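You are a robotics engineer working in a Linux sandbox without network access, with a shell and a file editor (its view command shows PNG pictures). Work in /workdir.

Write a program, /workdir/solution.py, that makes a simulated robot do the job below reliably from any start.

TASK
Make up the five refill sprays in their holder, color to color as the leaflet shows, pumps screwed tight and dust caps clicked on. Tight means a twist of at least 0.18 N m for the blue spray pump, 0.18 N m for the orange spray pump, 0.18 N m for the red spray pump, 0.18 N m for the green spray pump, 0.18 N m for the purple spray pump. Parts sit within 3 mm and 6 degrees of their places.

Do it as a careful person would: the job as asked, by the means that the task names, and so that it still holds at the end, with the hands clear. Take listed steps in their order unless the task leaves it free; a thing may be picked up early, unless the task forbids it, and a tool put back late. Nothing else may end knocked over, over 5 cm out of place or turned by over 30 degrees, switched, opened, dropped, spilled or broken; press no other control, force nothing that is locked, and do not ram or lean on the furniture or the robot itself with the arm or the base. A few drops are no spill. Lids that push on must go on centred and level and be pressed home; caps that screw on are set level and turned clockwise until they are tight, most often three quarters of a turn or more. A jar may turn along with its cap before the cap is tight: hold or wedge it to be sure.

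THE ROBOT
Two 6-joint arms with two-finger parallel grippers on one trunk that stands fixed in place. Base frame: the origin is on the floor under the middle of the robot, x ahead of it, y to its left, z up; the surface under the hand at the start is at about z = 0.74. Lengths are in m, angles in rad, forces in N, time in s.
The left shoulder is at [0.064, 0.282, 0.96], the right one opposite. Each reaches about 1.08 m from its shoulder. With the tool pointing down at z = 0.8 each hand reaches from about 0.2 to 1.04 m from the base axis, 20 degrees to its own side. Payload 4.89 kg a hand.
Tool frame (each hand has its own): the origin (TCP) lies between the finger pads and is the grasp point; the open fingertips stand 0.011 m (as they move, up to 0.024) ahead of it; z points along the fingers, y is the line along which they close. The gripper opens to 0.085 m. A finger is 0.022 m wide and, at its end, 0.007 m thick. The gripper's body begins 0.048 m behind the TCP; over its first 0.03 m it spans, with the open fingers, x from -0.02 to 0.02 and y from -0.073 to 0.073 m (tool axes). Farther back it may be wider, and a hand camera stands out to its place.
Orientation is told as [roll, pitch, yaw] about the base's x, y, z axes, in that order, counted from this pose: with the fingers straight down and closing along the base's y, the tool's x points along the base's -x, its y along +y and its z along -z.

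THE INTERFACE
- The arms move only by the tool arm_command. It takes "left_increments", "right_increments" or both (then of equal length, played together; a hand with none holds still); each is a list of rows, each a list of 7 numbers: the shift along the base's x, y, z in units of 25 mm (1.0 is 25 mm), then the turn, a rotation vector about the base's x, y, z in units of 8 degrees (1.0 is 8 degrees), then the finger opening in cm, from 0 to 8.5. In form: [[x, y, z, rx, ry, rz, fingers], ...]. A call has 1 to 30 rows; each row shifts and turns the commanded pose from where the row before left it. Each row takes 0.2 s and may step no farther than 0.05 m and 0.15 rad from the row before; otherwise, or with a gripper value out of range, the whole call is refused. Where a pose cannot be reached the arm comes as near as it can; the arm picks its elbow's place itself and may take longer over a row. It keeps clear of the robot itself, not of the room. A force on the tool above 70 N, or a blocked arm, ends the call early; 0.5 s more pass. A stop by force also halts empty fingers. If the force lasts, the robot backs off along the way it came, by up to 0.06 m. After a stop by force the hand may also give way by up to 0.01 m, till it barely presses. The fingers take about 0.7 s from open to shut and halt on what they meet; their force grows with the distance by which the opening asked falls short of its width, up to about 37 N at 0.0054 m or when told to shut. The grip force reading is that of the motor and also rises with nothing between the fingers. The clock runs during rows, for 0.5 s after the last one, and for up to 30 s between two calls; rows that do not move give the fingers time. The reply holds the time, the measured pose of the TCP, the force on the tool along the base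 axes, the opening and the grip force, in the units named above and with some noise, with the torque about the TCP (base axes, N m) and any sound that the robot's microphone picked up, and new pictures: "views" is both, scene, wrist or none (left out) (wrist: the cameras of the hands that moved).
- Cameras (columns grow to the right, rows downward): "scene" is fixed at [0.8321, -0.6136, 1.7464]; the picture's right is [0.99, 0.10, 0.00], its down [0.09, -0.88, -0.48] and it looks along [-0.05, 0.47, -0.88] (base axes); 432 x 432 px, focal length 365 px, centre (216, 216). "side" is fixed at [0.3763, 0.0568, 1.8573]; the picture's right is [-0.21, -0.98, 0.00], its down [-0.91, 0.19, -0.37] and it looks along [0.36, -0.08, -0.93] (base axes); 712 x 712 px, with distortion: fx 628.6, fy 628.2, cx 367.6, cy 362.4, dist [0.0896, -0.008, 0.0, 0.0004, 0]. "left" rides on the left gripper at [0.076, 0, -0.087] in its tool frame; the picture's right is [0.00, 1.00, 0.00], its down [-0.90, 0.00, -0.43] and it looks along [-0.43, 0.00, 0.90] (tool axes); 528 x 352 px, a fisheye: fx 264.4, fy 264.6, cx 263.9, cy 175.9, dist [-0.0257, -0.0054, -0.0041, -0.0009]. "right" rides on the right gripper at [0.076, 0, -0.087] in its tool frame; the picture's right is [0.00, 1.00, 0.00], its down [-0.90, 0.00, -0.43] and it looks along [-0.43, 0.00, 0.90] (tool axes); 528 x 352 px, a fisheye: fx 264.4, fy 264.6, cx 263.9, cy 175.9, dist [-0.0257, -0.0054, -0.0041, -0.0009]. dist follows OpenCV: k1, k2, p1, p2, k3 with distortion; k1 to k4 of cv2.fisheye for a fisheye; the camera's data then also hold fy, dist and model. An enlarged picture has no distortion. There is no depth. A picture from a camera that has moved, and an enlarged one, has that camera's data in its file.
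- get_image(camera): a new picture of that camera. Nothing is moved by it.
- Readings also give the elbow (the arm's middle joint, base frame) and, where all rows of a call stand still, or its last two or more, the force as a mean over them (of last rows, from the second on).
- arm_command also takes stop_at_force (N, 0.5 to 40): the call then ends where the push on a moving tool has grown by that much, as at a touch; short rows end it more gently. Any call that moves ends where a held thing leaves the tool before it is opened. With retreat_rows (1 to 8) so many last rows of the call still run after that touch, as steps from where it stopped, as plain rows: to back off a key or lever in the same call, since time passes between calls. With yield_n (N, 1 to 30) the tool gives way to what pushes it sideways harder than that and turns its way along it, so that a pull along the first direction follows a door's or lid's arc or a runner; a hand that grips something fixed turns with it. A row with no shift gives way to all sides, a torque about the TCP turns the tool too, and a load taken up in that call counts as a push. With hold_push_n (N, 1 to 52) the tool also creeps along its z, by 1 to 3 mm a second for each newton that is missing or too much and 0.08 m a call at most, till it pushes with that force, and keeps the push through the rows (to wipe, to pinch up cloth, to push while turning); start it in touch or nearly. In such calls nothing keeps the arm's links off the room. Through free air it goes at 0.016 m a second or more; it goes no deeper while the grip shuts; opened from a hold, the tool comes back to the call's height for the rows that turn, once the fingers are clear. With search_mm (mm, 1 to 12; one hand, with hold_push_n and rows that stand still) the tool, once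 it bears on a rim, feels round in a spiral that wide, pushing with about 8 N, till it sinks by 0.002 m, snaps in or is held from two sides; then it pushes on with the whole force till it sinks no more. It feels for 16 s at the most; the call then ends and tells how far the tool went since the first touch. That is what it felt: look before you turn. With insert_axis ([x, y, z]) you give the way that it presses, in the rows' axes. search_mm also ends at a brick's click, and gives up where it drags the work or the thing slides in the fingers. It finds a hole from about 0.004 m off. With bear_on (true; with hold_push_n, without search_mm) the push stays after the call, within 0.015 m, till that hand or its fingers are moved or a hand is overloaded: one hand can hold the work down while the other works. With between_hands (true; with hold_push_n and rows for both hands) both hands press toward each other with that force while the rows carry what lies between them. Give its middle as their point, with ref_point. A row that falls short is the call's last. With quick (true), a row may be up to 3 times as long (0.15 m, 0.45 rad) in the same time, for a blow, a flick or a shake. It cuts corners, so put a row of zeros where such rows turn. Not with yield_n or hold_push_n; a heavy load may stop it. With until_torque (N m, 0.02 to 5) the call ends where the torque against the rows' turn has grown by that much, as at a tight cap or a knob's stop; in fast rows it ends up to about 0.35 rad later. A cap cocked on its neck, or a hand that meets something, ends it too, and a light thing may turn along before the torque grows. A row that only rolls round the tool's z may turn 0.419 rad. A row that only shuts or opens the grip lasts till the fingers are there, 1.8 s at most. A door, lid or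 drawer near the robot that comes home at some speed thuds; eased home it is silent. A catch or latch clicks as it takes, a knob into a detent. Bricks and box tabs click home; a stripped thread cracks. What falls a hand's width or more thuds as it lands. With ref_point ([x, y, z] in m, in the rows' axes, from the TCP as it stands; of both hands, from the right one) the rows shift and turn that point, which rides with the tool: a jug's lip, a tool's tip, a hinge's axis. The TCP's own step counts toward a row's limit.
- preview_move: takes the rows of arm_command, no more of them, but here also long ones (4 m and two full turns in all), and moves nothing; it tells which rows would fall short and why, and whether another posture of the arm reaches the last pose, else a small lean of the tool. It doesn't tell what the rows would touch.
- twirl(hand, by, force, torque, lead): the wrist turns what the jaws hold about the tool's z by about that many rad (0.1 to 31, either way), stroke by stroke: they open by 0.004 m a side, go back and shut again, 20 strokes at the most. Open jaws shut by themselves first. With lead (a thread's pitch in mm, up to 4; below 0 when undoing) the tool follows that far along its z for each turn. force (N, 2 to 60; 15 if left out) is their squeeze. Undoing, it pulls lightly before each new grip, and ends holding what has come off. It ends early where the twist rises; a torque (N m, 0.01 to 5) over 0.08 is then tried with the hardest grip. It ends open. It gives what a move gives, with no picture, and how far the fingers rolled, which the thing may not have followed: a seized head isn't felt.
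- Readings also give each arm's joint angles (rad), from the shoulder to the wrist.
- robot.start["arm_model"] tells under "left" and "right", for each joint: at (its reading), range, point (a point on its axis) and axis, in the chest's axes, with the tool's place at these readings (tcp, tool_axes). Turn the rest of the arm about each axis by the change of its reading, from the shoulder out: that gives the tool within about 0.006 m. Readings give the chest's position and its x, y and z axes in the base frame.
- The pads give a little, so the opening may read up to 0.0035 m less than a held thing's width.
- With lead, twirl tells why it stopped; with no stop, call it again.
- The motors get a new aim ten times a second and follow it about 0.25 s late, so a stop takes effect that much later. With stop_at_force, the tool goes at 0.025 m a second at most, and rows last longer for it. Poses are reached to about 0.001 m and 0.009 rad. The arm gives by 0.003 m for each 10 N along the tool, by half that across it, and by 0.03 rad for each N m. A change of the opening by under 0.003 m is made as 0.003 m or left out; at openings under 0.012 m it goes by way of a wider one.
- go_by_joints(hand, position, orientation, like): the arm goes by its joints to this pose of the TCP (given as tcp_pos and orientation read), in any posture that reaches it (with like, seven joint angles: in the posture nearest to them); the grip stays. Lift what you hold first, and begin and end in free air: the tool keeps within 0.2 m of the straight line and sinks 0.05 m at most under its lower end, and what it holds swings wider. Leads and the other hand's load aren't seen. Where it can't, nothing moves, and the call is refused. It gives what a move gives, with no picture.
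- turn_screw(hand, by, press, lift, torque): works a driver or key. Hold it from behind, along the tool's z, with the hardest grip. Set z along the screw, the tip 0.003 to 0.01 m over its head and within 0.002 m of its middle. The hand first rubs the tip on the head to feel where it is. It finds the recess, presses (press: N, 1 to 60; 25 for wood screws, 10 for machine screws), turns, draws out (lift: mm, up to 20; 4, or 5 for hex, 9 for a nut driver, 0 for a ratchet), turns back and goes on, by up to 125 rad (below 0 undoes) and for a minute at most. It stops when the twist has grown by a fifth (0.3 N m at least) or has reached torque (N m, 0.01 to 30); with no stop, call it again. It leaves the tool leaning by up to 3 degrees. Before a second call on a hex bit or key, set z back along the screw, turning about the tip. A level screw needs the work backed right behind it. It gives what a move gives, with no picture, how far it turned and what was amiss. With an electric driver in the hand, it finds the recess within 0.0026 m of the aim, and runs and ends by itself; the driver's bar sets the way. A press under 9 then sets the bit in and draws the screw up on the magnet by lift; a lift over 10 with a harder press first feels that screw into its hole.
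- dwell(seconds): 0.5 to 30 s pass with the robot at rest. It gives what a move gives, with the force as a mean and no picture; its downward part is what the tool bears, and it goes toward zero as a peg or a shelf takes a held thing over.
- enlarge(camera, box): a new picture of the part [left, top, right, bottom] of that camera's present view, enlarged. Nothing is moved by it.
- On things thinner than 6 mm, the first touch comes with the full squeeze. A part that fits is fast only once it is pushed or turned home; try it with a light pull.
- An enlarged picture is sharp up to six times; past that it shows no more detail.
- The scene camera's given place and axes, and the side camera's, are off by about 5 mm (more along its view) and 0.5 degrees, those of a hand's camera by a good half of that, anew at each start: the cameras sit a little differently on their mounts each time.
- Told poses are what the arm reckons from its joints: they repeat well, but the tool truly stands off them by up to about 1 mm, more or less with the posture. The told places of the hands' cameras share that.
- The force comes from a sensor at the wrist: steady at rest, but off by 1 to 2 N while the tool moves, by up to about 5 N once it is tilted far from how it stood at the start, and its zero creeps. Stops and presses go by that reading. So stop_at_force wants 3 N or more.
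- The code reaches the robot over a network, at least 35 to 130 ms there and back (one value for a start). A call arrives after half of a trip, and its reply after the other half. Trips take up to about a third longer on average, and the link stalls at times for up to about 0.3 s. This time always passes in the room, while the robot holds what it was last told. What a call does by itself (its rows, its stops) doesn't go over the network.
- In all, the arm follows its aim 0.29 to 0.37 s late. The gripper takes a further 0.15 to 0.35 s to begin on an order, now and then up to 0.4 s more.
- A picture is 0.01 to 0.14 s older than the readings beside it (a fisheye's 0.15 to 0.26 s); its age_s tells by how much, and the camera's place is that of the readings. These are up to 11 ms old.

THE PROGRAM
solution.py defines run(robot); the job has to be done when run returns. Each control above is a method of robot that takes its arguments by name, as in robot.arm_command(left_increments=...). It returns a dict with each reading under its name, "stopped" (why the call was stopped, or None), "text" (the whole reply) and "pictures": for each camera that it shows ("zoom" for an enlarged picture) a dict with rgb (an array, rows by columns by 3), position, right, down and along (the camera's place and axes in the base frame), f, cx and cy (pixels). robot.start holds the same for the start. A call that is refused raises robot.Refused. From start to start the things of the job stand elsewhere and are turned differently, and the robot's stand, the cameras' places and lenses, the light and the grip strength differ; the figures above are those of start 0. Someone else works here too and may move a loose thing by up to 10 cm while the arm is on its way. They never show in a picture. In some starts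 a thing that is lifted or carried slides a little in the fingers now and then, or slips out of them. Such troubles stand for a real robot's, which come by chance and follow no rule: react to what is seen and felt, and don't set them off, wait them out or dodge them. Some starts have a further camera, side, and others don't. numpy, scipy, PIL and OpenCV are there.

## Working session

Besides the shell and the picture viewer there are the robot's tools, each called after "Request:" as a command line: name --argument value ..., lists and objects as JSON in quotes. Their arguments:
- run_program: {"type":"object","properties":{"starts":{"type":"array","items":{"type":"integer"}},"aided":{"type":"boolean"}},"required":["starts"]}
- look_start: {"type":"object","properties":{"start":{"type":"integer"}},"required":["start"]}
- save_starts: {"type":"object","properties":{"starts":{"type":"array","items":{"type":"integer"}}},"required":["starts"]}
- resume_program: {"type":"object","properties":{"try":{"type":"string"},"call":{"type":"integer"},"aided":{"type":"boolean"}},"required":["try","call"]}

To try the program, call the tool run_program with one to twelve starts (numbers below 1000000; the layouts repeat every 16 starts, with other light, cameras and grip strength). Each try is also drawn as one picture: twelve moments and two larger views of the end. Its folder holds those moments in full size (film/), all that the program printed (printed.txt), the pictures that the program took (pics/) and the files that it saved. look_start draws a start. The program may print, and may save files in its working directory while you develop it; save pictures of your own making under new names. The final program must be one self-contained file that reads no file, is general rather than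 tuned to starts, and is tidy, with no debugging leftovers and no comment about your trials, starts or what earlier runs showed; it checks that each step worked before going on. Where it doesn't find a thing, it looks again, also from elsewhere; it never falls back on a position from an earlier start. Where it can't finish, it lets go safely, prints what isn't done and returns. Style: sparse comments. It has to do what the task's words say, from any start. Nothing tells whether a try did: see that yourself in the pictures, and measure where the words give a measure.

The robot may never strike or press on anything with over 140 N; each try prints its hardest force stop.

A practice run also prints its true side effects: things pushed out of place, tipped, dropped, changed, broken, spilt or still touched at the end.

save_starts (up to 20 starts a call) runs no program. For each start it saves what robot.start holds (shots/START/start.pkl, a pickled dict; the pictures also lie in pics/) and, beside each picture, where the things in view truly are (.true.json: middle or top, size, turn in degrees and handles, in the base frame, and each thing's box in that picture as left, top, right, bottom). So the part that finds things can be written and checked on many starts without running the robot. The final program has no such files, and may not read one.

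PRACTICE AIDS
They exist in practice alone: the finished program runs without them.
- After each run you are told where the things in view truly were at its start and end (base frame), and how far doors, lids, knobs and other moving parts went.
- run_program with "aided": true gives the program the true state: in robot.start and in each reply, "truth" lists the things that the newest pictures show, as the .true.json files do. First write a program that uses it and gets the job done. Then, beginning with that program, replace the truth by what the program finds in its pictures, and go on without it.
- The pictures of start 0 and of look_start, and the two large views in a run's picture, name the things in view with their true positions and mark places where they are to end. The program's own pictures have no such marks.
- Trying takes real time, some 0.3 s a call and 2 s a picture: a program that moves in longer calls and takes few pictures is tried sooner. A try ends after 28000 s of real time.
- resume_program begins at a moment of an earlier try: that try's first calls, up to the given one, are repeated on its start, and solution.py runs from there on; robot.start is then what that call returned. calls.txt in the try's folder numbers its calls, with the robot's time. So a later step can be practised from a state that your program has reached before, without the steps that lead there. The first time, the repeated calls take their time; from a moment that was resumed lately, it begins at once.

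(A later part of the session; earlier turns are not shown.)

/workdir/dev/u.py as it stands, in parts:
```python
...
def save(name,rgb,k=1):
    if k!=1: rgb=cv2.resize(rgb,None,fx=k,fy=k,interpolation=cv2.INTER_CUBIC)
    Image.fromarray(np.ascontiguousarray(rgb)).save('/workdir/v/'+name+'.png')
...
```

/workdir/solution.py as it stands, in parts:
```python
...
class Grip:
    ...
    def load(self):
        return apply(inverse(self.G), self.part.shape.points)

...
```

Request:
run_program --starts '[4000,4001,4002,4003,4004,4005,4007,4009,4010,4012,4014,4015]' --aided false

```text
start 4000: the program ran to its end; ended at 2126 s after 757 calls; force stops 0; side effects: none; picture: runs/028_start4000/film.png
truly, at the start (base frame, m): bottle holder middle [0.732, -0.066, 0.76], turned 55.0 degrees; blue refill bottle middle [0.824, 0.477, 0.789], turned -152.0 degrees; blue refill pod middle [0.695, 0.252, 0.762], turned 13.0 degrees; orange refill bottle middle [0.644, 0.481, 0.789], turned 174.0 degrees; orange refill pod middle [0.854, 0.348, 0.762], turned 101.0 degrees; red refill bottle middle [0.807, -0.536, 0.789], turned 108.0 degrees; red refill pod middle [0.698, 0.435, 0.758], turned -115.0 degrees; green refill bottle middle [0.493, 0.37, 0.789], turned -19.0 degrees; green refill pod middle [0.698, -0.388, 0.762], turned 47.0 degrees; purple refill bottle middle [1.036, -0.293, 0.789], turned 174.0 degrees; purple refill pod middle [0.694, -0.32, 0.762], turned -90.0 degrees; blue spray pump middle [0.939, 0.326, 0.756], turned -153.0 degrees; blue dust cap middle [0.796, 0.159, 0.754], turned -92.0 degrees; orange spray pump middle [0.637, 0.18, 0.769], turned 65.0 degrees; orange dust cap middle [0.547, 0.095, 0.754], turned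 28.0 degrees; red spray pump middle [0.78, 0.289, 0.759], turned -124.0 degrees
truly, at the end (base frame, m): bottle holder middle [0.732, -0.066, 0.76], turned 55.0 degrees; blue refill bottle middle [0.648, -0.173, 0.799], turned -124.0 degrees; blue refill pod middle [0.648, -0.172, 0.838], turned -17.0 degrees; orange refill bottle middle [0.686, -0.117, 0.799], turned 55.0 degrees; orange refill pod middle [0.686, -0.117, 0.838], turned 94.0 degrees; red refill bottle middle [0.726, -0.061, 0.799], turned 145.0 degrees; red refill pod middle [0.725, -0.061, 0.838], turned -148.0 degrees; green refill bottle middle [0.765, -0.005, 0.799], turned -124.0 degrees; green refill pod middle [0.764, -0.005, 0.838], turned 72.0 degrees; purple refill bottle middle [0.803, 0.05, 0.799], turned -34.0 degrees; purple refill pod middle [0.803, 0.051, 0.838], turned -58.0 degrees; blue spray pump middle [0.648, -0.173, 0.829], turned 135.0 degrees; blue dust cap middle [0.648, -0.173, 0.874], turned -119.0 degrees; orange spray pump middle [0.686, -0.117, 0.829], turned 150.0 degrees; orange dust cap middle [0.686, -0.117, 0.874], turned 21.0 degrees; red spray pump middle [0.726, -0.061, 0.829], turned -125.0 degrees
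the red pump is not where it was
the part has slipped out of the right hand
All five sprays are made up.

start 4001: the program ran to its end; ended at 1922 s after 678 calls; force stops 0; side effects: none; picture: runs/028_start4001/film.png
truly, at the start (base frame, m): bottle holder middle [0.742, 0.06, 0.76], turned -90.0 degrees; blue refill bottle middle [0.841, 0.144, 0.789], turned 113.0 degrees; blue refill pod middle [0.694, 0.39, 0.762], turned -90.0 degrees; orange refill bottle middle [0.699, 0.552, 0.789], turned -126.0 degrees; orange refill pod middle [0.559, 0.549, 0.758], turned 0.0 degrees; red refill bottle middle [0.642, -0.328, 0.793], turned 180.0 degrees; red refill pod middle [0.823, 0.37, 0.762], turned -160.0 degrees; green refill bottle middle [0.978, 0.428, 0.789], turned 86.0 degrees; green refill pod middle [0.698, -0.282, 0.762], turned -28.0 degrees; purple refill bottle middle [0.959, -0.212, 0.789], turned 24.0 degrees; purple refill pod middle [0.694, -0.22, 0.762], turned -90.0 degrees; blue spray pump middle [0.559, 0.174, 0.756], turned 106.0 degrees; blue dust cap middle [0.632, 0.444, 0.758], turned 71.0 degrees; orange spray pump middle [0.644, 0.102, 0.756], turned -87.0 degrees; orange dust cap middle [0.531, 0.129, 0.754], turned -83.0 degrees; red spray pump middle [0.774, 0.367, 0.759], turned 119.0 degrees
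truly, at the end (base frame, m): bottle holder middle [0.742, 0.06, 0.76], turned -90.0 degrees; blue refill bottle middle [0.75, 0.196, 0.799], turned 91.0 degrees; blue refill pod middle [0.749, 0.196, 0.838], turned -107.0 degrees; orange refill bottle middle [0.75, 0.128, 0.799], turned -88.0 degrees; orange refill pod middle [0.749, 0.127, 0.838], turned -35.0 degrees; red refill bottle middle [0.75, 0.06, 0.799], turned -89.0 degrees; red refill pod middle [0.75, 0.06, 0.838], turned 172.0 degrees; green refill bottle middle [0.75, -0.008, 0.799], turned 2.0 degrees; green refill pod middle [0.75, -0.008, 0.838], turned -1.0 degrees; purple refill bottle middle [0.75, -0.076, 0.799], turned 90.0 degrees; purple refill pod middle [0.75, -0.075, 0.838], turned -78.0 degrees; blue spray pump middle [0.75, 0.196, 0.829], turned -175.0 degrees; blue dust cap middle [0.75, 0.196, 0.874], turned 51.0 degrees; orange spray pump middle [0.75, 0.128, 0.829], turned 172.0 degrees; orange dust cap middle [0.75, 0.128, 0.874], turned -74.0 degrees; red spray pump middle [0.75, 0.06, 0.829], turned 158.0 degrees
the green pump is not where it was
the fingers did not close on the green pump as they should
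the green pump is not where it was
All five sprays are made up.

start 4002: the program ran to its end; ended at 1792 s after 654 calls; force stops 0; side effects: none; picture: runs/028_start4002/film.png
truly, at the start (base frame, m): bottle holder middle [0.801, 0.0, 0.76], turned -92.0 degrees; blue refill bottle middle [0.874, 0.312, 0.793], turned -65.0 degrees; blue refill pod middle [0.744, 0.34, 0.762], turned -90.0 degrees; orange refill bottle middle [0.876, 0.508, 0.789], turned 63.0 degrees; orange refill pod middle [0.704, 0.348, 0.762], turned 14.0 degrees; red refill bottle middle [0.694, -0.053, 0.789], turned 86.0 degrees; red refill pod middle [0.729, 0.512, 0.758], turned -154.0 degrees; green refill bottle middle [0.607, 0.117, 0.789], turned -173.0 degrees; green refill pod middle [0.744, -0.37, 0.762], turned -90.0 degrees; purple refill bottle middle [0.657, -0.161, 0.789], turned 178.0 degrees; purple refill pod middle [0.744, -0.27, 0.762], turned -90.0 degrees; blue spray pump middle [1.049, 0.282, 0.755], turned 138.0 degrees; blue dust cap middle [0.59, 0.199, 0.754], turned -80.0 degrees; orange spray pump middle [0.684, 0.046, 0.756], turned -69.0 degrees; orange dust cap middle [0.6, 0.464, 0.754], turned 77.0 degrees; red spray pump middle [0.81, 0.34, 0.805], turned -90.0 degrees
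truly, at the end (base frame, m): bottle holder middle [0.801, 0.0, 0.76], turned -92.0 degrees; blue refill bottle middle [0.814, 0.135, 0.799], turned -91.0 degrees; blue refill pod middle [0.815, 0.135, 0.838], turned -110.0 degrees; orange refill bottle middle [0.811, 0.067, 0.799], turned -2.0 degrees; orange refill pod middle [0.81, 0.067, 0.838], turned -1.0 degrees; red refill bottle middle [0.809, -0.001, 0.799], turned -2.0 degrees; red refill pod middle [0.809, -0.001, 0.838], turned 166.0 degrees; green refill bottle middle [0.807, -0.069, 0.799], turned -93.0 degrees; green refill pod middle [0.806, -0.069, 0.838], turned -74.0 degrees; purple refill bottle middle [0.803, -0.137, 0.799], turned 88.0 degrees; purple refill pod middle [0.803, -0.137, 0.838], turned -86.0 degrees; blue spray pump middle [0.814, 0.135, 0.829], turned 43.0 degrees; blue dust cap middle [0.814, 0.135, 0.874], turned -82.0 degrees; orange spray pump middle [0.811, 0.067, 0.829], turned 166.0 degrees; orange dust cap middle [0.811, 0.067, 0.874], turned 33.0 degrees; red spray pump middle [0.809, -0.001, 0.829], turned -146.0 degrees
All five sprays are made up.

start 4003: the program ran to its end; ended at 1693 s after 597 calls; force stops 0; side effects: none; picture: runs/028_start4003/film.png
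truly, at the start (base frame, m): bottle holder middle [0.787, -0.045, 0.76], turned -90.0 degrees; blue refill bottle middle [0.872, 0.304, 0.793], turned -142.0 degrees; blue refill pod middle [0.744, 0.29, 0.762], turned -90.0 degrees; orange refill bottle middle [0.886, 0.146, 0.789], turned 8.0 degrees; orange refill pod middle [0.915, 0.029, 0.758], turned 140.0 degrees; red refill bottle middle [0.987, -0.345, 0.789], turned -30.0 degrees; red refill pod middle [0.596, 0.449, 0.758], turned -156.0 degrees; green refill bottle middle [1.004, 0.333, 0.789], turned -11.0 degrees; green refill pod middle [0.744, -0.42, 0.762], turned -90.0 degrees; purple refill bottle middle [0.887, -0.197, 0.789], turned 106.0 degrees; purple refill pod middle [0.744, -0.32, 0.762], turned -90.0 degrees; blue spray pump middle [0.732, 0.226, 0.76], turned 117.0 degrees; blue dust cap middle [0.872, 0.081, 0.754], turned 164.0 degrees; orange spray pump middle [0.628, 0.082, 0.756], turned 99.0 degrees; orange dust cap middle [0.606, 0.172, 0.754], turned 132.0 degrees; red spray pump middle [0.81, 0.29, 0.805], turned -90.0 degrees
truly, at the end (base frame, m): bottle holder middle [0.787, -0.045, 0.76], turned -90.0 degrees; blue refill bottle middle [0.794, 0.091, 0.799], turned -177.0 degrees; blue refill pod middle [0.794, 0.091, 0.838], turned -113.0 degrees; orange refill bottle middle [0.794, 0.023, 0.799], turned -89.0 degrees; orange refill pod middle [0.794, 0.023, 0.838], turned 142.0 degrees; red refill bottle middle [0.795, -0.045, 0.799], turned -87.0 degrees; red refill pod middle [0.795, -0.046, 0.838], turned 167.0 degrees; green refill bottle middle [0.795, -0.113, 0.799], turned -88.0 degrees; green refill pod middle [0.795, -0.113, 0.838], turned -62.0 degrees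; purple refill bottle middle [0.796, -0.182, 0.799], turned -179.0 degrees; purple refill pod middle [0.796, -0.182, 0.838], turned -83.0 degrees; blue spray pump middle [0.794, 0.091, 0.829], turned 64.0 degrees; blue dust cap middle [0.794, 0.091, 0.874], turned 158.0 degrees; orange spray pump middle [0.794, 0.023, 0.829], turned 156.0 degrees; orange dust cap middle [0.794, 0.023, 0.874], turned 124.0 degrees; red spray pump middle [0.795, -0.045, 0.829], turned -126.0 degrees
All five sprays are made up.

start 4004: the program ran to its end; ended at 1834 s after 653 calls; force stops 0; side effects: none; picture: runs/028_start4004/film.png
truly, at the start (base frame, m): bottle holder middle [0.742, -0.09, 0.76], turned -90.0 degrees; blue refill bottle middle [1.012, 0.225, 0.789], turned -70.0 degrees; blue refill pod middle [0.694, 0.24, 0.762], turned -90.0 degrees; orange refill bottle middle [0.828, 0.296, 0.793], turned -137.0 degrees; orange refill pod middle [0.842, -0.017, 0.758], turned 46.0 degrees; red refill bottle middle [0.711, -0.562, 0.789], turned 175.0 degrees; red refill pod middle [0.71, 0.41, 0.758], turned 180.0 degrees; green refill bottle middle [0.511, 0.051, 0.789], turned 132.0 degrees; green refill pod middle [0.711, -0.478, 0.762], turned -89.0 degrees; purple refill bottle middle [0.569, -0.231, 0.789], turned 28.0 degrees; purple refill pod middle [0.734, -0.439, 0.762], turned 4.0 degrees; blue spray pump middle [0.656, 0.373, 0.755], turned 122.0 degrees; blue dust cap middle [0.841, 0.069, 0.754], turned 129.0 degrees; orange spray pump middle [0.76, 0.138, 0.805], turned -134.0 degrees; orange dust cap middle [0.765, 0.405, 0.754], turned -152.0 degrees; red spray pump middle [0.787, 0.231, 0.76], turned -88.0 degrees
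truly, at the end (base frame, m): bottle holder middle [0.742, -0.09, 0.76], turned -90.0 degrees; blue refill bottle middle [0.75, 0.046, 0.799], turned -89.0 degrees; blue refill pod middle [0.751, 0.046, 0.838], turned -109.0 degrees; orange refill bottle middle [0.75, -0.022, 0.799], turned -89.0 degrees; orange refill pod middle [0.75, -0.022, 0.838], turned 42.0 degrees; red refill bottle middle [0.75, -0.09, 0.799], turned -88.0 degrees; red refill pod middle [0.75, -0.089, 0.838], turned 141.0 degrees; green refill bottle middle [0.75, -0.158, 0.799], turned -178.0 degrees; green refill pod middle [0.75, -0.158, 0.838], turned -60.0 degrees; purple refill bottle middle [0.751, -0.225, 0.799], turned 91.0 degrees; purple refill pod middle [0.75, -0.226, 0.838], turned 25.0 degrees; blue spray pump middle [0.75, 0.046, 0.829], turned 78.0 degrees; blue dust cap middle [0.75, 0.046, 0.874], turned 127.0 degrees; orange spray pump middle [0.75, -0.022, 0.829], turned -164.0 degrees; orange dust cap middle [0.75, -0.022, 0.874], turned 174.0 degrees; red spray pump middle [0.75, -0.09, 0.829], turned -155.0 degrees
the orange pump is not where it was
the fingers did not close on the green pump as they should
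the green pump is not where it was
All five sprays are made up.

start 4005: the program ran to its end; ended at 1880 s after 673 calls; force stops 0; side effects: none; picture: runs/028_start4005/film.png
truly, at the start (base frame, m): bottle holder middle [0.743, -0.129, 0.76], turned -27.0 degrees; blue refill bottle middle [0.864, 0.18, 0.793], turned 11.0 degrees; blue refill pod middle [0.744, 0.24, 0.762], turned -90.0 degrees; orange refill bottle middle [0.811, 0.424, 0.789], turned -99.0 degrees; orange refill pod middle [0.714, 0.036, 0.758], turned -96.0 degrees; red refill bottle middle [0.907, -0.56, 0.789], turned 44.0 degrees; red refill pod middle [0.91, 0.064, 0.758], turned 111.0 degrees; green refill bottle middle [1.013, 0.189, 0.789], turned 148.0 degrees; green refill pod middle [0.745, -0.436, 0.762], turned 127.0 degrees; purple refill bottle middle [0.624, -0.394, 0.789], turned -1.0 degrees; purple refill pod middle [0.744, -0.37, 0.762], turned -90.0 degrees; blue spray pump middle [0.715, 0.384, 0.754], turned 61.0 degrees; blue dust cap middle [1.029, 0.322, 0.754], turned -149.0 degrees; orange spray pump middle [0.717, 0.117, 0.767], turned 68.0 degrees; orange dust cap middle [0.83, 0.081, 0.754], turned -149.0 degrees; red spray pump middle [0.823, 0.273, 0.759], turned 165.0 degrees
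truly, at the end (base frame, m): bottle holder middle [0.743, -0.129, 0.76], turned -27.0 degrees; blue refill bottle middle [0.625, -0.06, 0.799], turned -27.0 degrees; blue refill pod middle [0.626, -0.06, 0.838], turned -116.0 degrees; orange refill bottle middle [0.685, -0.091, 0.799], turned -116.0 degrees; orange refill pod middle [0.685, -0.092, 0.838], turned -108.0 degrees; red refill bottle middle [0.746, -0.122, 0.799], turned 64.0 degrees; red refill pod middle [0.745, -0.122, 0.838], turned 90.0 degrees; green refill bottle middle [0.806, -0.153, 0.799], turned 153.0 degrees; green refill pod middle [0.806, -0.152, 0.838], turned 144.0 degrees; purple refill bottle middle [0.866, -0.185, 0.799], turned -27.0 degrees; purple refill pod middle [0.866, -0.185, 0.838], turned -69.0 degrees; blue spray pump middle [0.625, -0.06, 0.829], turned 30.0 degrees; blue dust cap middle [0.625, -0.06, 0.874], turned 175.0 degrees; orange spray pump middle [0.685, -0.091, 0.829], turned 60.0 degrees; orange dust cap middle [0.685, -0.091, 0.874], turned -162.0 degrees; red spray pump middle [0.746, -0.122, 0.829], turned 17.0 degrees
All five sprays are made up.

start 4007: the program ran to its end; ended at 1971 s after 709 calls; force stops 0; side effects: none; picture: runs/028_start4007/film.png
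truly, at the start (base frame, m): bottle holder middle [0.742, -0.04, 0.76], turned -90.0 degrees; blue refill bottle middle [0.969, 0.307, 0.789], turned 59.0 degrees; blue refill pod middle [0.694, 0.29, 0.762], turned -90.0 degrees; orange refill bottle middle [0.834, 0.304, 0.793], turned -113.0 degrees; orange refill pod middle [0.599, -0.027, 0.758], turned 84.0 degrees; red refill bottle middle [0.483, -0.303, 0.789], turned -85.0 degrees; red refill pod middle [0.657, 0.039, 0.758], turned -94.0 degrees; green refill bottle middle [0.847, 0.078, 0.789], turned 0.0 degrees; green refill pod middle [0.694, -0.42, 0.762], turned -90.0 degrees; purple refill bottle middle [0.824, -0.445, 0.793], turned 30.0 degrees; purple refill pod middle [0.694, -0.32, 0.762], turned -90.0 degrees; blue spray pump middle [0.576, 0.272, 0.756], turned 163.0 degrees; blue dust cap middle [0.558, 0.043, 0.754], turned -72.0 degrees; orange spray pump middle [0.503, 0.148, 0.755], turned 43.0 degrees; orange dust cap middle [0.7, 0.444, 0.754], turned 14.0 degrees; red spray pump middle [0.705, 0.246, 0.759], turned 144.0 degrees
truly, at the end (base frame, m): bottle holder middle [0.741, -0.04, 0.76], turned -90.0 degrees; blue refill bottle middle [0.75, 0.096, 0.799], turned 91.0 degrees; blue refill pod middle [0.75, 0.096, 0.838], turned -105.0 degrees; orange refill bottle middle [0.75, 0.028, 0.799], turned 180.0 degrees; orange refill pod middle [0.749, 0.028, 0.838], turned 86.0 degrees; red refill bottle middle [0.75, -0.04, 0.799], turned -2.0 degrees; red refill pod middle [0.75, -0.04, 0.838], turned -102.0 degrees; green refill bottle middle [0.749, -0.108, 0.799], turned -89.0 degrees; green refill pod middle [0.749, -0.108, 0.838], turned -63.0 degrees; purple refill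 bottle middle [0.749, -0.176, 0.799], turned 92.0 degrees; purple refill pod middle [0.748, -0.176, 0.838], turned -70.0 degrees; blue spray pump middle [0.75, 0.096, 0.829], turned 35.0 degrees; blue dust cap middle [0.75, 0.096, 0.874], turned -59.0 degrees; orange spray pump middle [0.75, 0.028, 0.829], turned 120.0 degrees; orange dust cap middle [0.75, 0.028, 0.874], turned -19.0 degrees; red spray pump middle [0.75, -0.04, 0.829], turned -89.0 degrees
the purple pump is not where it was
All five sprays are made up.

start 4009: the program ran to its end; ended at 2010 s after 745 calls; force stops 0; side effects: none; picture: runs/028_start4009/film.png
truly, at the start (base frame, m): bottle holder middle [0.795, -0.065, 0.76], turned -90.0 degrees; blue refill bottle middle [0.878, 0.259, 0.793], turned -113.0 degrees; blue refill pod middle [0.744, 0.29, 0.762], turned -90.0 degrees; orange refill bottle middle [0.725, 0.497, 0.789], turned -39.0 degrees; orange refill pod middle [0.622, 0.058, 0.758], turned 153.0 degrees; red refill bottle middle [0.977, -0.42, 0.789], turned 81.0 degrees; red refill pod middle [0.879, 0.499, 0.758], turned -5.0 degrees; green refill bottle middle [0.682, 0.294, 0.793], turned -173.0 degrees; green refill pod middle [0.758, -0.388, 0.762], turned -97.0 degrees; purple refill bottle middle [0.682, -0.138, 0.789], turned 154.0 degrees; purple refill pod middle [0.744, -0.32, 0.762], turned -90.0 degrees; blue spray pump middle [0.939, 0.38, 0.756], turned -47.0 degrees; blue dust cap middle [0.703, 0.117, 0.754], turned 139.0 degrees; orange spray pump middle [0.553, 0.079, 0.756], turned 18.0 degrees; orange dust cap middle [0.985, 0.296, 0.754], turned 103.0 degrees; red spray pump middle [0.834, 0.346, 0.76], turned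 1.0 degrees
truly, at the end (base frame, m): bottle holder middle [0.795, -0.065, 0.76], turned -90.0 degrees; blue refill bottle middle [0.802, 0.071, 0.799], turned -90.0 degrees; blue refill pod middle [0.802, 0.071, 0.838], turned -104.0 degrees; orange refill bottle middle [0.802, 0.003, 0.799], turned 1.0 degrees; orange refill pod middle [0.802, 0.003, 0.838], turned 156.0 degrees; red refill bottle middle [0.803, -0.065, 0.799], turned -180.0 degrees; red refill pod middle [0.803, -0.064, 0.838], turned -39.0 degrees; green refill bottle middle [0.803, -0.133, 0.799], turned -88.0 degrees; green refill pod middle [0.803, -0.133, 0.838], turned -76.0 degrees; purple refill bottle middle [0.803, -0.201, 0.799], turned 91.0 degrees; purple refill pod middle [0.803, -0.201, 0.838], turned -78.0 degrees; blue spray pump middle [0.802, 0.071, 0.829], turned -77.0 degrees; blue dust cap middle [0.802, 0.071, 0.874], turned 135.0 degrees; orange spray pump middle [0.802, 0.003, 0.829], turned -177.0 degrees; orange dust cap middle [0.802, 0.003, 0.874], turned 82.0 degrees; red spray pump middle [0.803, -0.065, 0.829], turned 176.0 degrees
the orange pump is not where it was
All five sprays are made up.

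start 4010: the program ran to its end; ended at 1908 s after 689 calls; force stops 0; side effects: none; picture: runs/028_start4010/film.png
truly, at the start (base frame, m): bottle holder middle [0.797, -0.02, 0.76], turned 60.0 degrees; blue refill bottle middle [0.88, 0.544, 0.789], turned 140.0 degrees; blue refill pod middle [0.827, 0.382, 0.762], turned 166.0 degrees; orange refill bottle middle [0.801, 0.195, 0.789], turned -162.0 degrees; orange refill pod middle [0.905, 0.319, 0.762], turned -70.0 degrees; red refill bottle middle [0.889, -0.503, 0.789], turned -104.0 degrees; red refill pod middle [0.767, 0.489, 0.758], turned 84.0 degrees; green refill bottle middle [1.126, 0.334, 0.789], turned 177.0 degrees; green refill pod middle [0.794, -0.37, 0.762], turned -90.0 degrees; purple refill bottle middle [1.028, -0.358, 0.789], turned 103.0 degrees; purple refill pod middle [0.794, -0.27, 0.762], turned -90.0 degrees; blue spray pump middle [0.948, 0.415, 0.76], turned -163.0 degrees; blue dust cap middle [0.958, 0.122, 0.754], turned -24.0 degrees; orange spray pump middle [0.57, 0.272, 0.755], turned 157.0 degrees; orange dust cap middle [1.011, 0.313, 0.754], turned 29.0 degrees; red spray pump middle [0.86, 0.34, 0.805], turned -90.0 degrees
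truly, at the end (base frame, m): bottle holder middle [0.797, -0.02, 0.76], turned 60.0 degrees; blue refill bottle middle [0.721, -0.133, 0.799], turned 151.0 degrees; blue refill pod middle [0.72, -0.132, 0.838], turned 135.0 degrees; orange refill bottle middle [0.756, -0.074, 0.799], turned -120.0 degrees; orange refill pod middle [0.756, -0.074, 0.838], turned -96.0 degrees; red refill bottle middle [0.79, -0.016, 0.799], turned -29.0 degrees; red refill pod middle [0.79, -0.015, 0.838], turned 55.0 degrees; green refill bottle middle [0.825, 0.043, 0.799], turned 60.0 degrees; green refill pod middle [0.825, 0.043, 0.838], turned -148.0 degrees; purple refill bottle middle [0.859, 0.102, 0.799], turned 152.0 degrees; purple refill pod middle [0.859, 0.102, 0.838], turned -75.0 degrees; blue spray pump middle [0.721, -0.133, 0.829], turned -57.0 degrees; blue dust cap middle [0.721, -0.133, 0.874], turned -38.0 degrees; orange spray pump middle [0.756, -0.074, 0.829], turned 40.0 degrees; orange dust cap middle [0.756, -0.074, 0.874], turned 0.0 degrees; red spray pump middle [0.79, -0.016, 0.829], turned -103.0 degrees
All five sprays are made up.

start 4012: the program ran to its end; ended at 2116 s after 791 calls; force stops 0; side effects: none; picture: runs/028_start4012/film.png
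truly, at the start (base frame, m): bottle holder middle [0.795, 0.052, 0.76], turned 153.0 degrees; blue refill bottle middle [0.94, 0.318, 0.793], turned -90.0 degrees; blue refill pod middle [0.794, 0.39, 0.762], turned -90.0 degrees; orange refill bottle middle [0.88, 0.576, 0.789], turned -91.0 degrees; orange refill pod middle [0.754, 0.342, 0.762], turned -33.0 degrees; red refill bottle middle [0.704, -0.113, 0.789], turned 61.0 degrees; red refill pod middle [0.772, 0.232, 0.758], turned 45.0 degrees; green refill bottle middle [1.061, 0.333, 0.789], turned 136.0 degrees; green refill pod middle [0.811, -0.285, 0.762], turned -164.0 degrees; purple refill bottle middle [0.946, -0.24, 0.793], turned -176.0 degrees; purple refill pod middle [0.794, -0.22, 0.762], turned -90.0 degrees; blue spray pump middle [0.974, 0.537, 0.755], turned 91.0 degrees; blue dust cap middle [0.652, 0.473, 0.754], turned -120.0 degrees; orange spray pump middle [0.897, 0.236, 0.755], turned -112.0 degrees; orange dust cap middle [0.714, 0.237, 0.754], turned -92.0 degrees; red spray pump middle [0.88, 0.381, 0.759], turned 10.0 degrees
truly, at the end (base frame, m): bottle holder middle [0.795, 0.051, 0.76], turned 153.0 degrees; blue refill bottle middle [0.913, -0.017, 0.799], turned -117.0 degrees; blue refill pod middle [0.913, -0.017, 0.838], turned -118.0 degrees; orange refill bottle middle [0.852, 0.013, 0.799], turned -117.0 degrees; orange refill pod middle [0.851, 0.013, 0.838], turned -46.0 degrees; red refill bottle middle [0.792, 0.044, 0.799], turned 64.0 degrees; red refill pod middle [0.792, 0.044, 0.838], turned 27.0 degrees; green refill bottle middle [0.731, 0.075, 0.799], turned 154.0 degrees; green refill pod middle [0.731, 0.076, 0.838], turned -128.0 degrees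; purple refill bottle middle [0.67, 0.106, 0.799], turned 154.0 degrees; purple refill pod middle [0.671, 0.106, 0.838], turned -54.0 degrees; blue spray pump middle [0.913, -0.017, 0.829], turned -155.0 degrees; blue dust cap middle [0.913, -0.017, 0.874], turned 6.0 degrees; orange spray pump middle [0.852, 0.013, 0.829], turned -80.0 degrees; orange dust cap middle [0.852, 0.013, 0.874], turned -12.0 degrees; red spray pump middle [0.792, 0.044, 0.829], turned -157.0 degrees
the orange pump is not where it was
All five sprays are made up.

start 4014: the program ran to its end; ended at 2034 s after 727 calls; force stops 0; side effects: none; picture: runs/028_start4014/film.png
truly, at the start (base frame, m): bottle holder middle [0.779, -0.034, 0.76], turned -87.0 degrees; blue refill bottle middle [0.615, 0.071, 0.789], turned -74.0 degrees; blue refill pod middle [0.751, 0.321, 0.762], turned -96.0 degrees; orange refill bottle middle [0.786, 0.465, 0.789], turned 102.0 degrees; orange refill pod middle [0.897, 0.037, 0.758], turned -86.0 degrees; red refill bottle middle [0.886, -0.328, 0.793], turned -71.0 degrees; red refill pod middle [0.694, 0.298, 0.762], turned 111.0 degrees; green refill bottle middle [0.491, 0.341, 0.789], turned 155.0 degrees; green refill pod middle [0.744, -0.42, 0.762], turned -90.0 degrees; purple refill bottle middle [0.586, -0.127, 0.789], turned -46.0 degrees; purple refill pod middle [0.777, -0.363, 0.762], turned -25.0 degrees; blue spray pump middle [0.899, 0.391, 0.76], turned -75.0 degrees; blue dust cap middle [0.883, 0.243, 0.758], turned 108.0 degrees; orange spray pump middle [0.949, 0.25, 0.755], turned -39.0 degrees; orange dust cap middle [0.966, 0.361, 0.754], turned -141.0 degrees; red spray pump middle [0.759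, 0.362, 0.76], turned -58.0 degrees
truly, at the end (base frame, m): bottle holder middle [0.779, -0.034, 0.76], turned -87.0 degrees; blue refill bottle middle [0.778, 0.102, 0.799], turned -87.0 degrees; blue refill pod middle [0.778, 0.101, 0.838], turned -111.0 degrees; orange refill bottle middle [0.782, 0.034, 0.799], turned 3.0 degrees; orange refill pod middle [0.783, 0.034, 0.838], turned -80.0 degrees; red refill bottle middle [0.787, -0.034, 0.799], turned 5.0 degrees; red refill pod middle [0.786, -0.034, 0.838], turned 90.0 degrees; green refill bottle middle [0.792, -0.102, 0.799], turned -86.0 degrees; green refill pod middle [0.792, -0.101, 0.838], turned -64.0 degrees; purple refill bottle middle [0.795, -0.169, 0.799], turned 5.0 degrees; purple refill pod middle [0.795, -0.169, 0.838], turned -15.0 degrees; blue spray pump middle [0.778, 0.102, 0.829], turned 53.0 degrees; blue dust cap middle [0.778, 0.102, 0.874], turned 103.0 degrees; orange spray pump middle [0.782, 0.034, 0.829], turned -34.0 degrees; orange dust cap middle [0.782, 0.034, 0.874], turned -161.0 degrees; red spray pump middle [0.787, -0.034, 0.829], turned -174.0 degrees
the green pump is not where it was
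All five sprays are made up.

start 4015: the program ran to its end; ended at 1906 s after 678 calls; force stops 0; side effects: none; picture: runs/028_start4015/film.png
truly, at the start (base frame, m): bottle holder middle [0.832, 0.047, 0.76], turned -93.0 degrees; blue refill bottle middle [0.953, 0.161, 0.789], turned -38.0 degrees; blue refill pod middle [0.794, 0.39, 0.762], turned -90.0 degrees; orange refill bottle middle [1.07, 0.552, 0.789], turned -35.0 degrees; orange refill pod middle [0.657, 0.147, 0.758], turned 68.0 degrees; red refill bottle middle [0.94, -0.32, 0.793], turned -90.0 degrees; red refill pod middle [0.726, 0.32, 0.762], turned -52.0 degrees; green refill bottle middle [1.076, 0.436, 0.789], turned 34.0 degrees; green refill pod middle [0.791, -0.283, 0.762], turned 99.0 degrees; purple refill bottle middle [1.019, -0.406, 0.789], turned 58.0 degrees; purple refill pod middle [0.794, -0.22, 0.762], turned -90.0 degrees; blue spray pump middle [0.634, 0.208, 0.756], turned 26.0 degrees; blue dust cap middle [0.708, 0.125, 0.754], turned 87.0 degrees; orange spray pump middle [0.707, 0.034, 0.756], turned -102.0 degrees; orange dust cap middle [0.744, 0.197, 0.754], turned -77.0 degrees; red spray pump middle [0.86, 0.39, 0.805], turned -90.0 degrees
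truly, at the end (base frame, m): bottle holder middle [0.832, 0.047, 0.76], turned -93.0 degrees; blue refill bottle middle [0.846, 0.183, 0.799], turned -2.0 degrees; blue refill pod middle [0.847, 0.183, 0.838], turned -93.0 degrees; orange refill bottle middle [0.843, 0.115, 0.799], turned 178.0 degrees; orange refill pod middle [0.844, 0.115, 0.838], turned 64.0 degrees; red refill bottle middle [0.84, 0.047, 0.799], turned -1.0 degrees; red refill pod middle [0.839, 0.047, 0.838], turned -2.0 degrees; green refill bottle middle [0.837, -0.021, 0.799], turned -92.0 degrees; green refill pod middle [0.838, -0.022, 0.838], turned 111.0 degrees; purple refill bottle middle [0.834, -0.089, 0.799], turned -1.0 degrees; purple refill pod middle [0.834, -0.09, 0.838], turned -75.0 degrees; blue spray pump middle [0.846, 0.183, 0.829], turned 165.0 degrees; blue dust cap middle [0.846, 0.183, 0.874], turned 88.0 degrees; orange spray pump middle [0.843, 0.115, 0.829], turned 164.0 degrees; orange dust cap middle [0.843, 0.115, 0.874], turned -83.0 degrees; red spray pump middle [0.84, 0.047, 0.829], turned -136.0 degrees
the red pod is not where it was
All five sprays are made up.
```

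```bash
cd /workdir && md5sum solution.py runs/028_start4000/solution.py && python - <<'E'
import glob,os
from PIL import Image, ImageDraw
ds=sorted(glob.glob('runs/028_start*')); S=400
W=Image.new('RGB',(4*S,3*S))
for i,d in enumerate(ds):
    ps=sorted(glob.glob(d+'/pics/*zoom*.png'),key=lambda p:int(os.path.basename(p).split('_')[0]))
    import json
    f=lambda p: json.load(open(p[:-4]+'.json'))['f']
    p=min(ps[-9:],key=lambda p:(round(f(p)),-ps.index(p)))
    im=Image.open(p).convert('RGB').resize((S,S)); ImageDraw.Draw(im).text((3,3),os.path.basename(d)+' %d from end'%(len(ps)-ps.index(p)),fill=(255,255,0))
    W.paste(im,((i%4)*S,(i//4)*S))
W.save('v/ends.png')
E
```

```text
ad365e4bb159cf3436b4d67d3e044689  solution.py
ad365e4bb159cf3436b4d67d3e044689  runs/028_start4000/solution.py
```

View /workdir/v/ends.png

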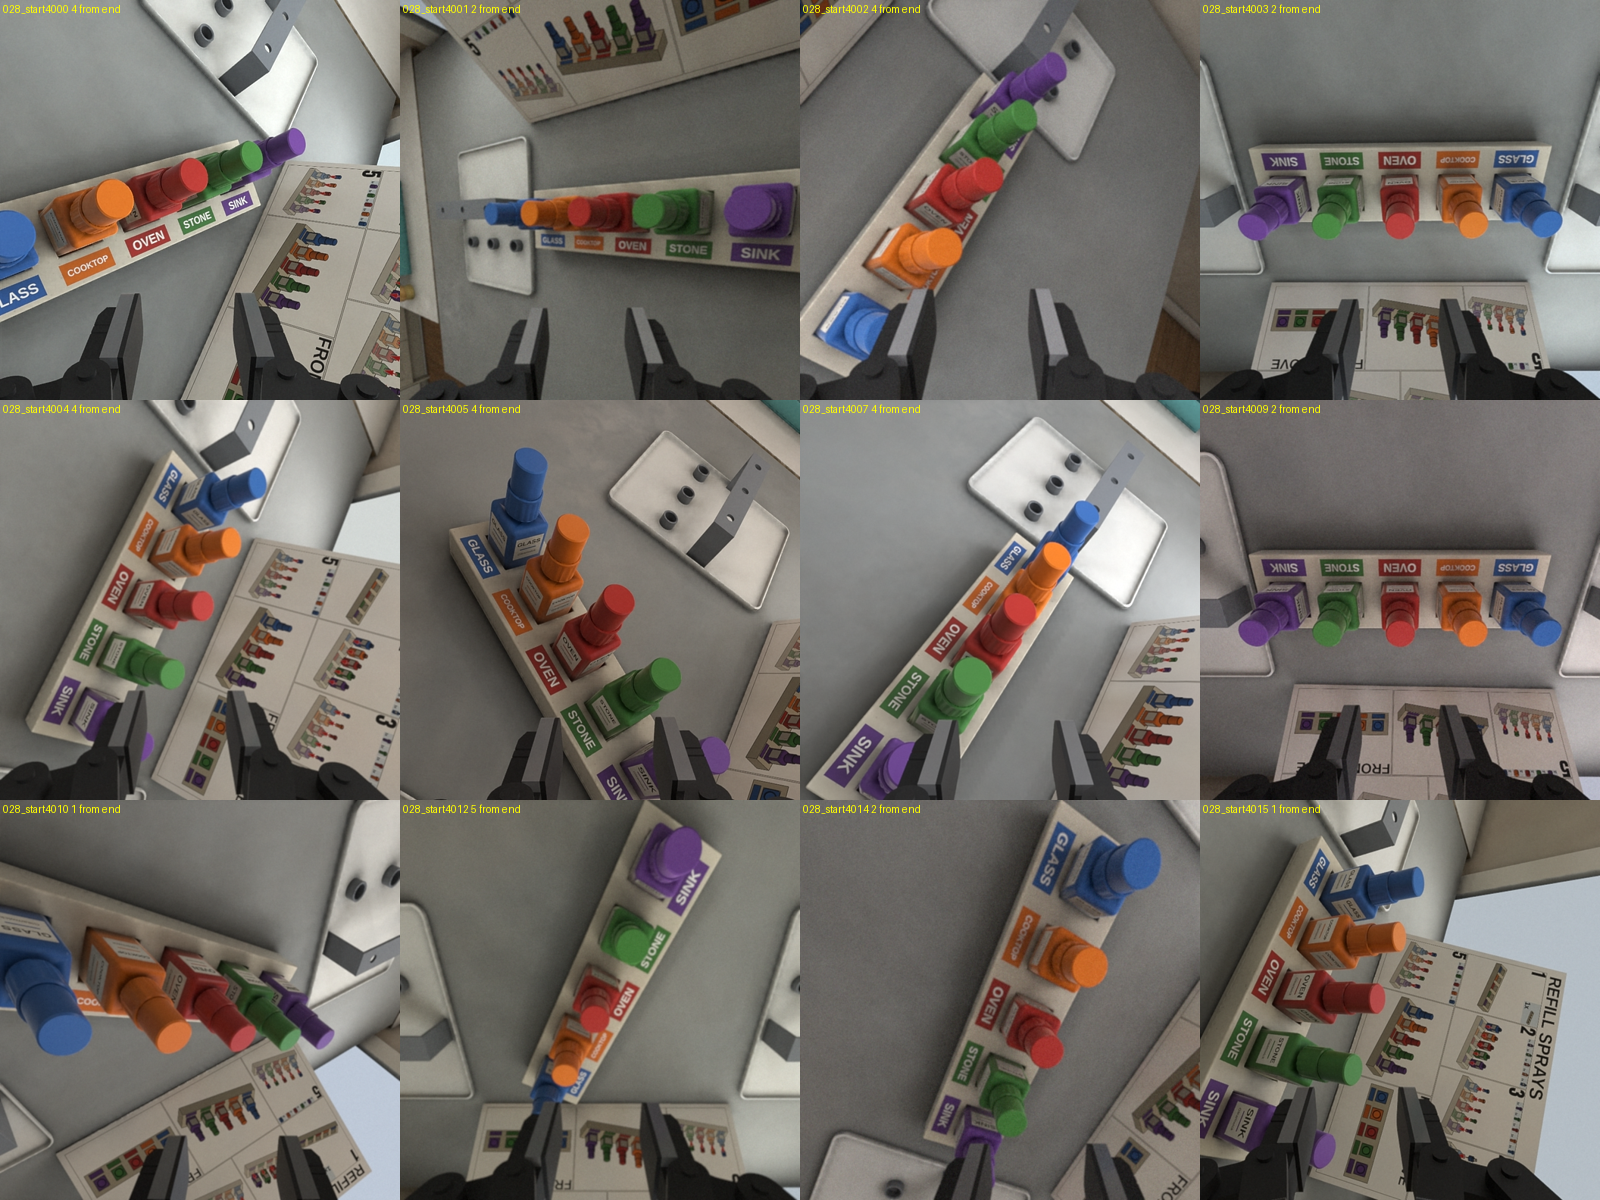

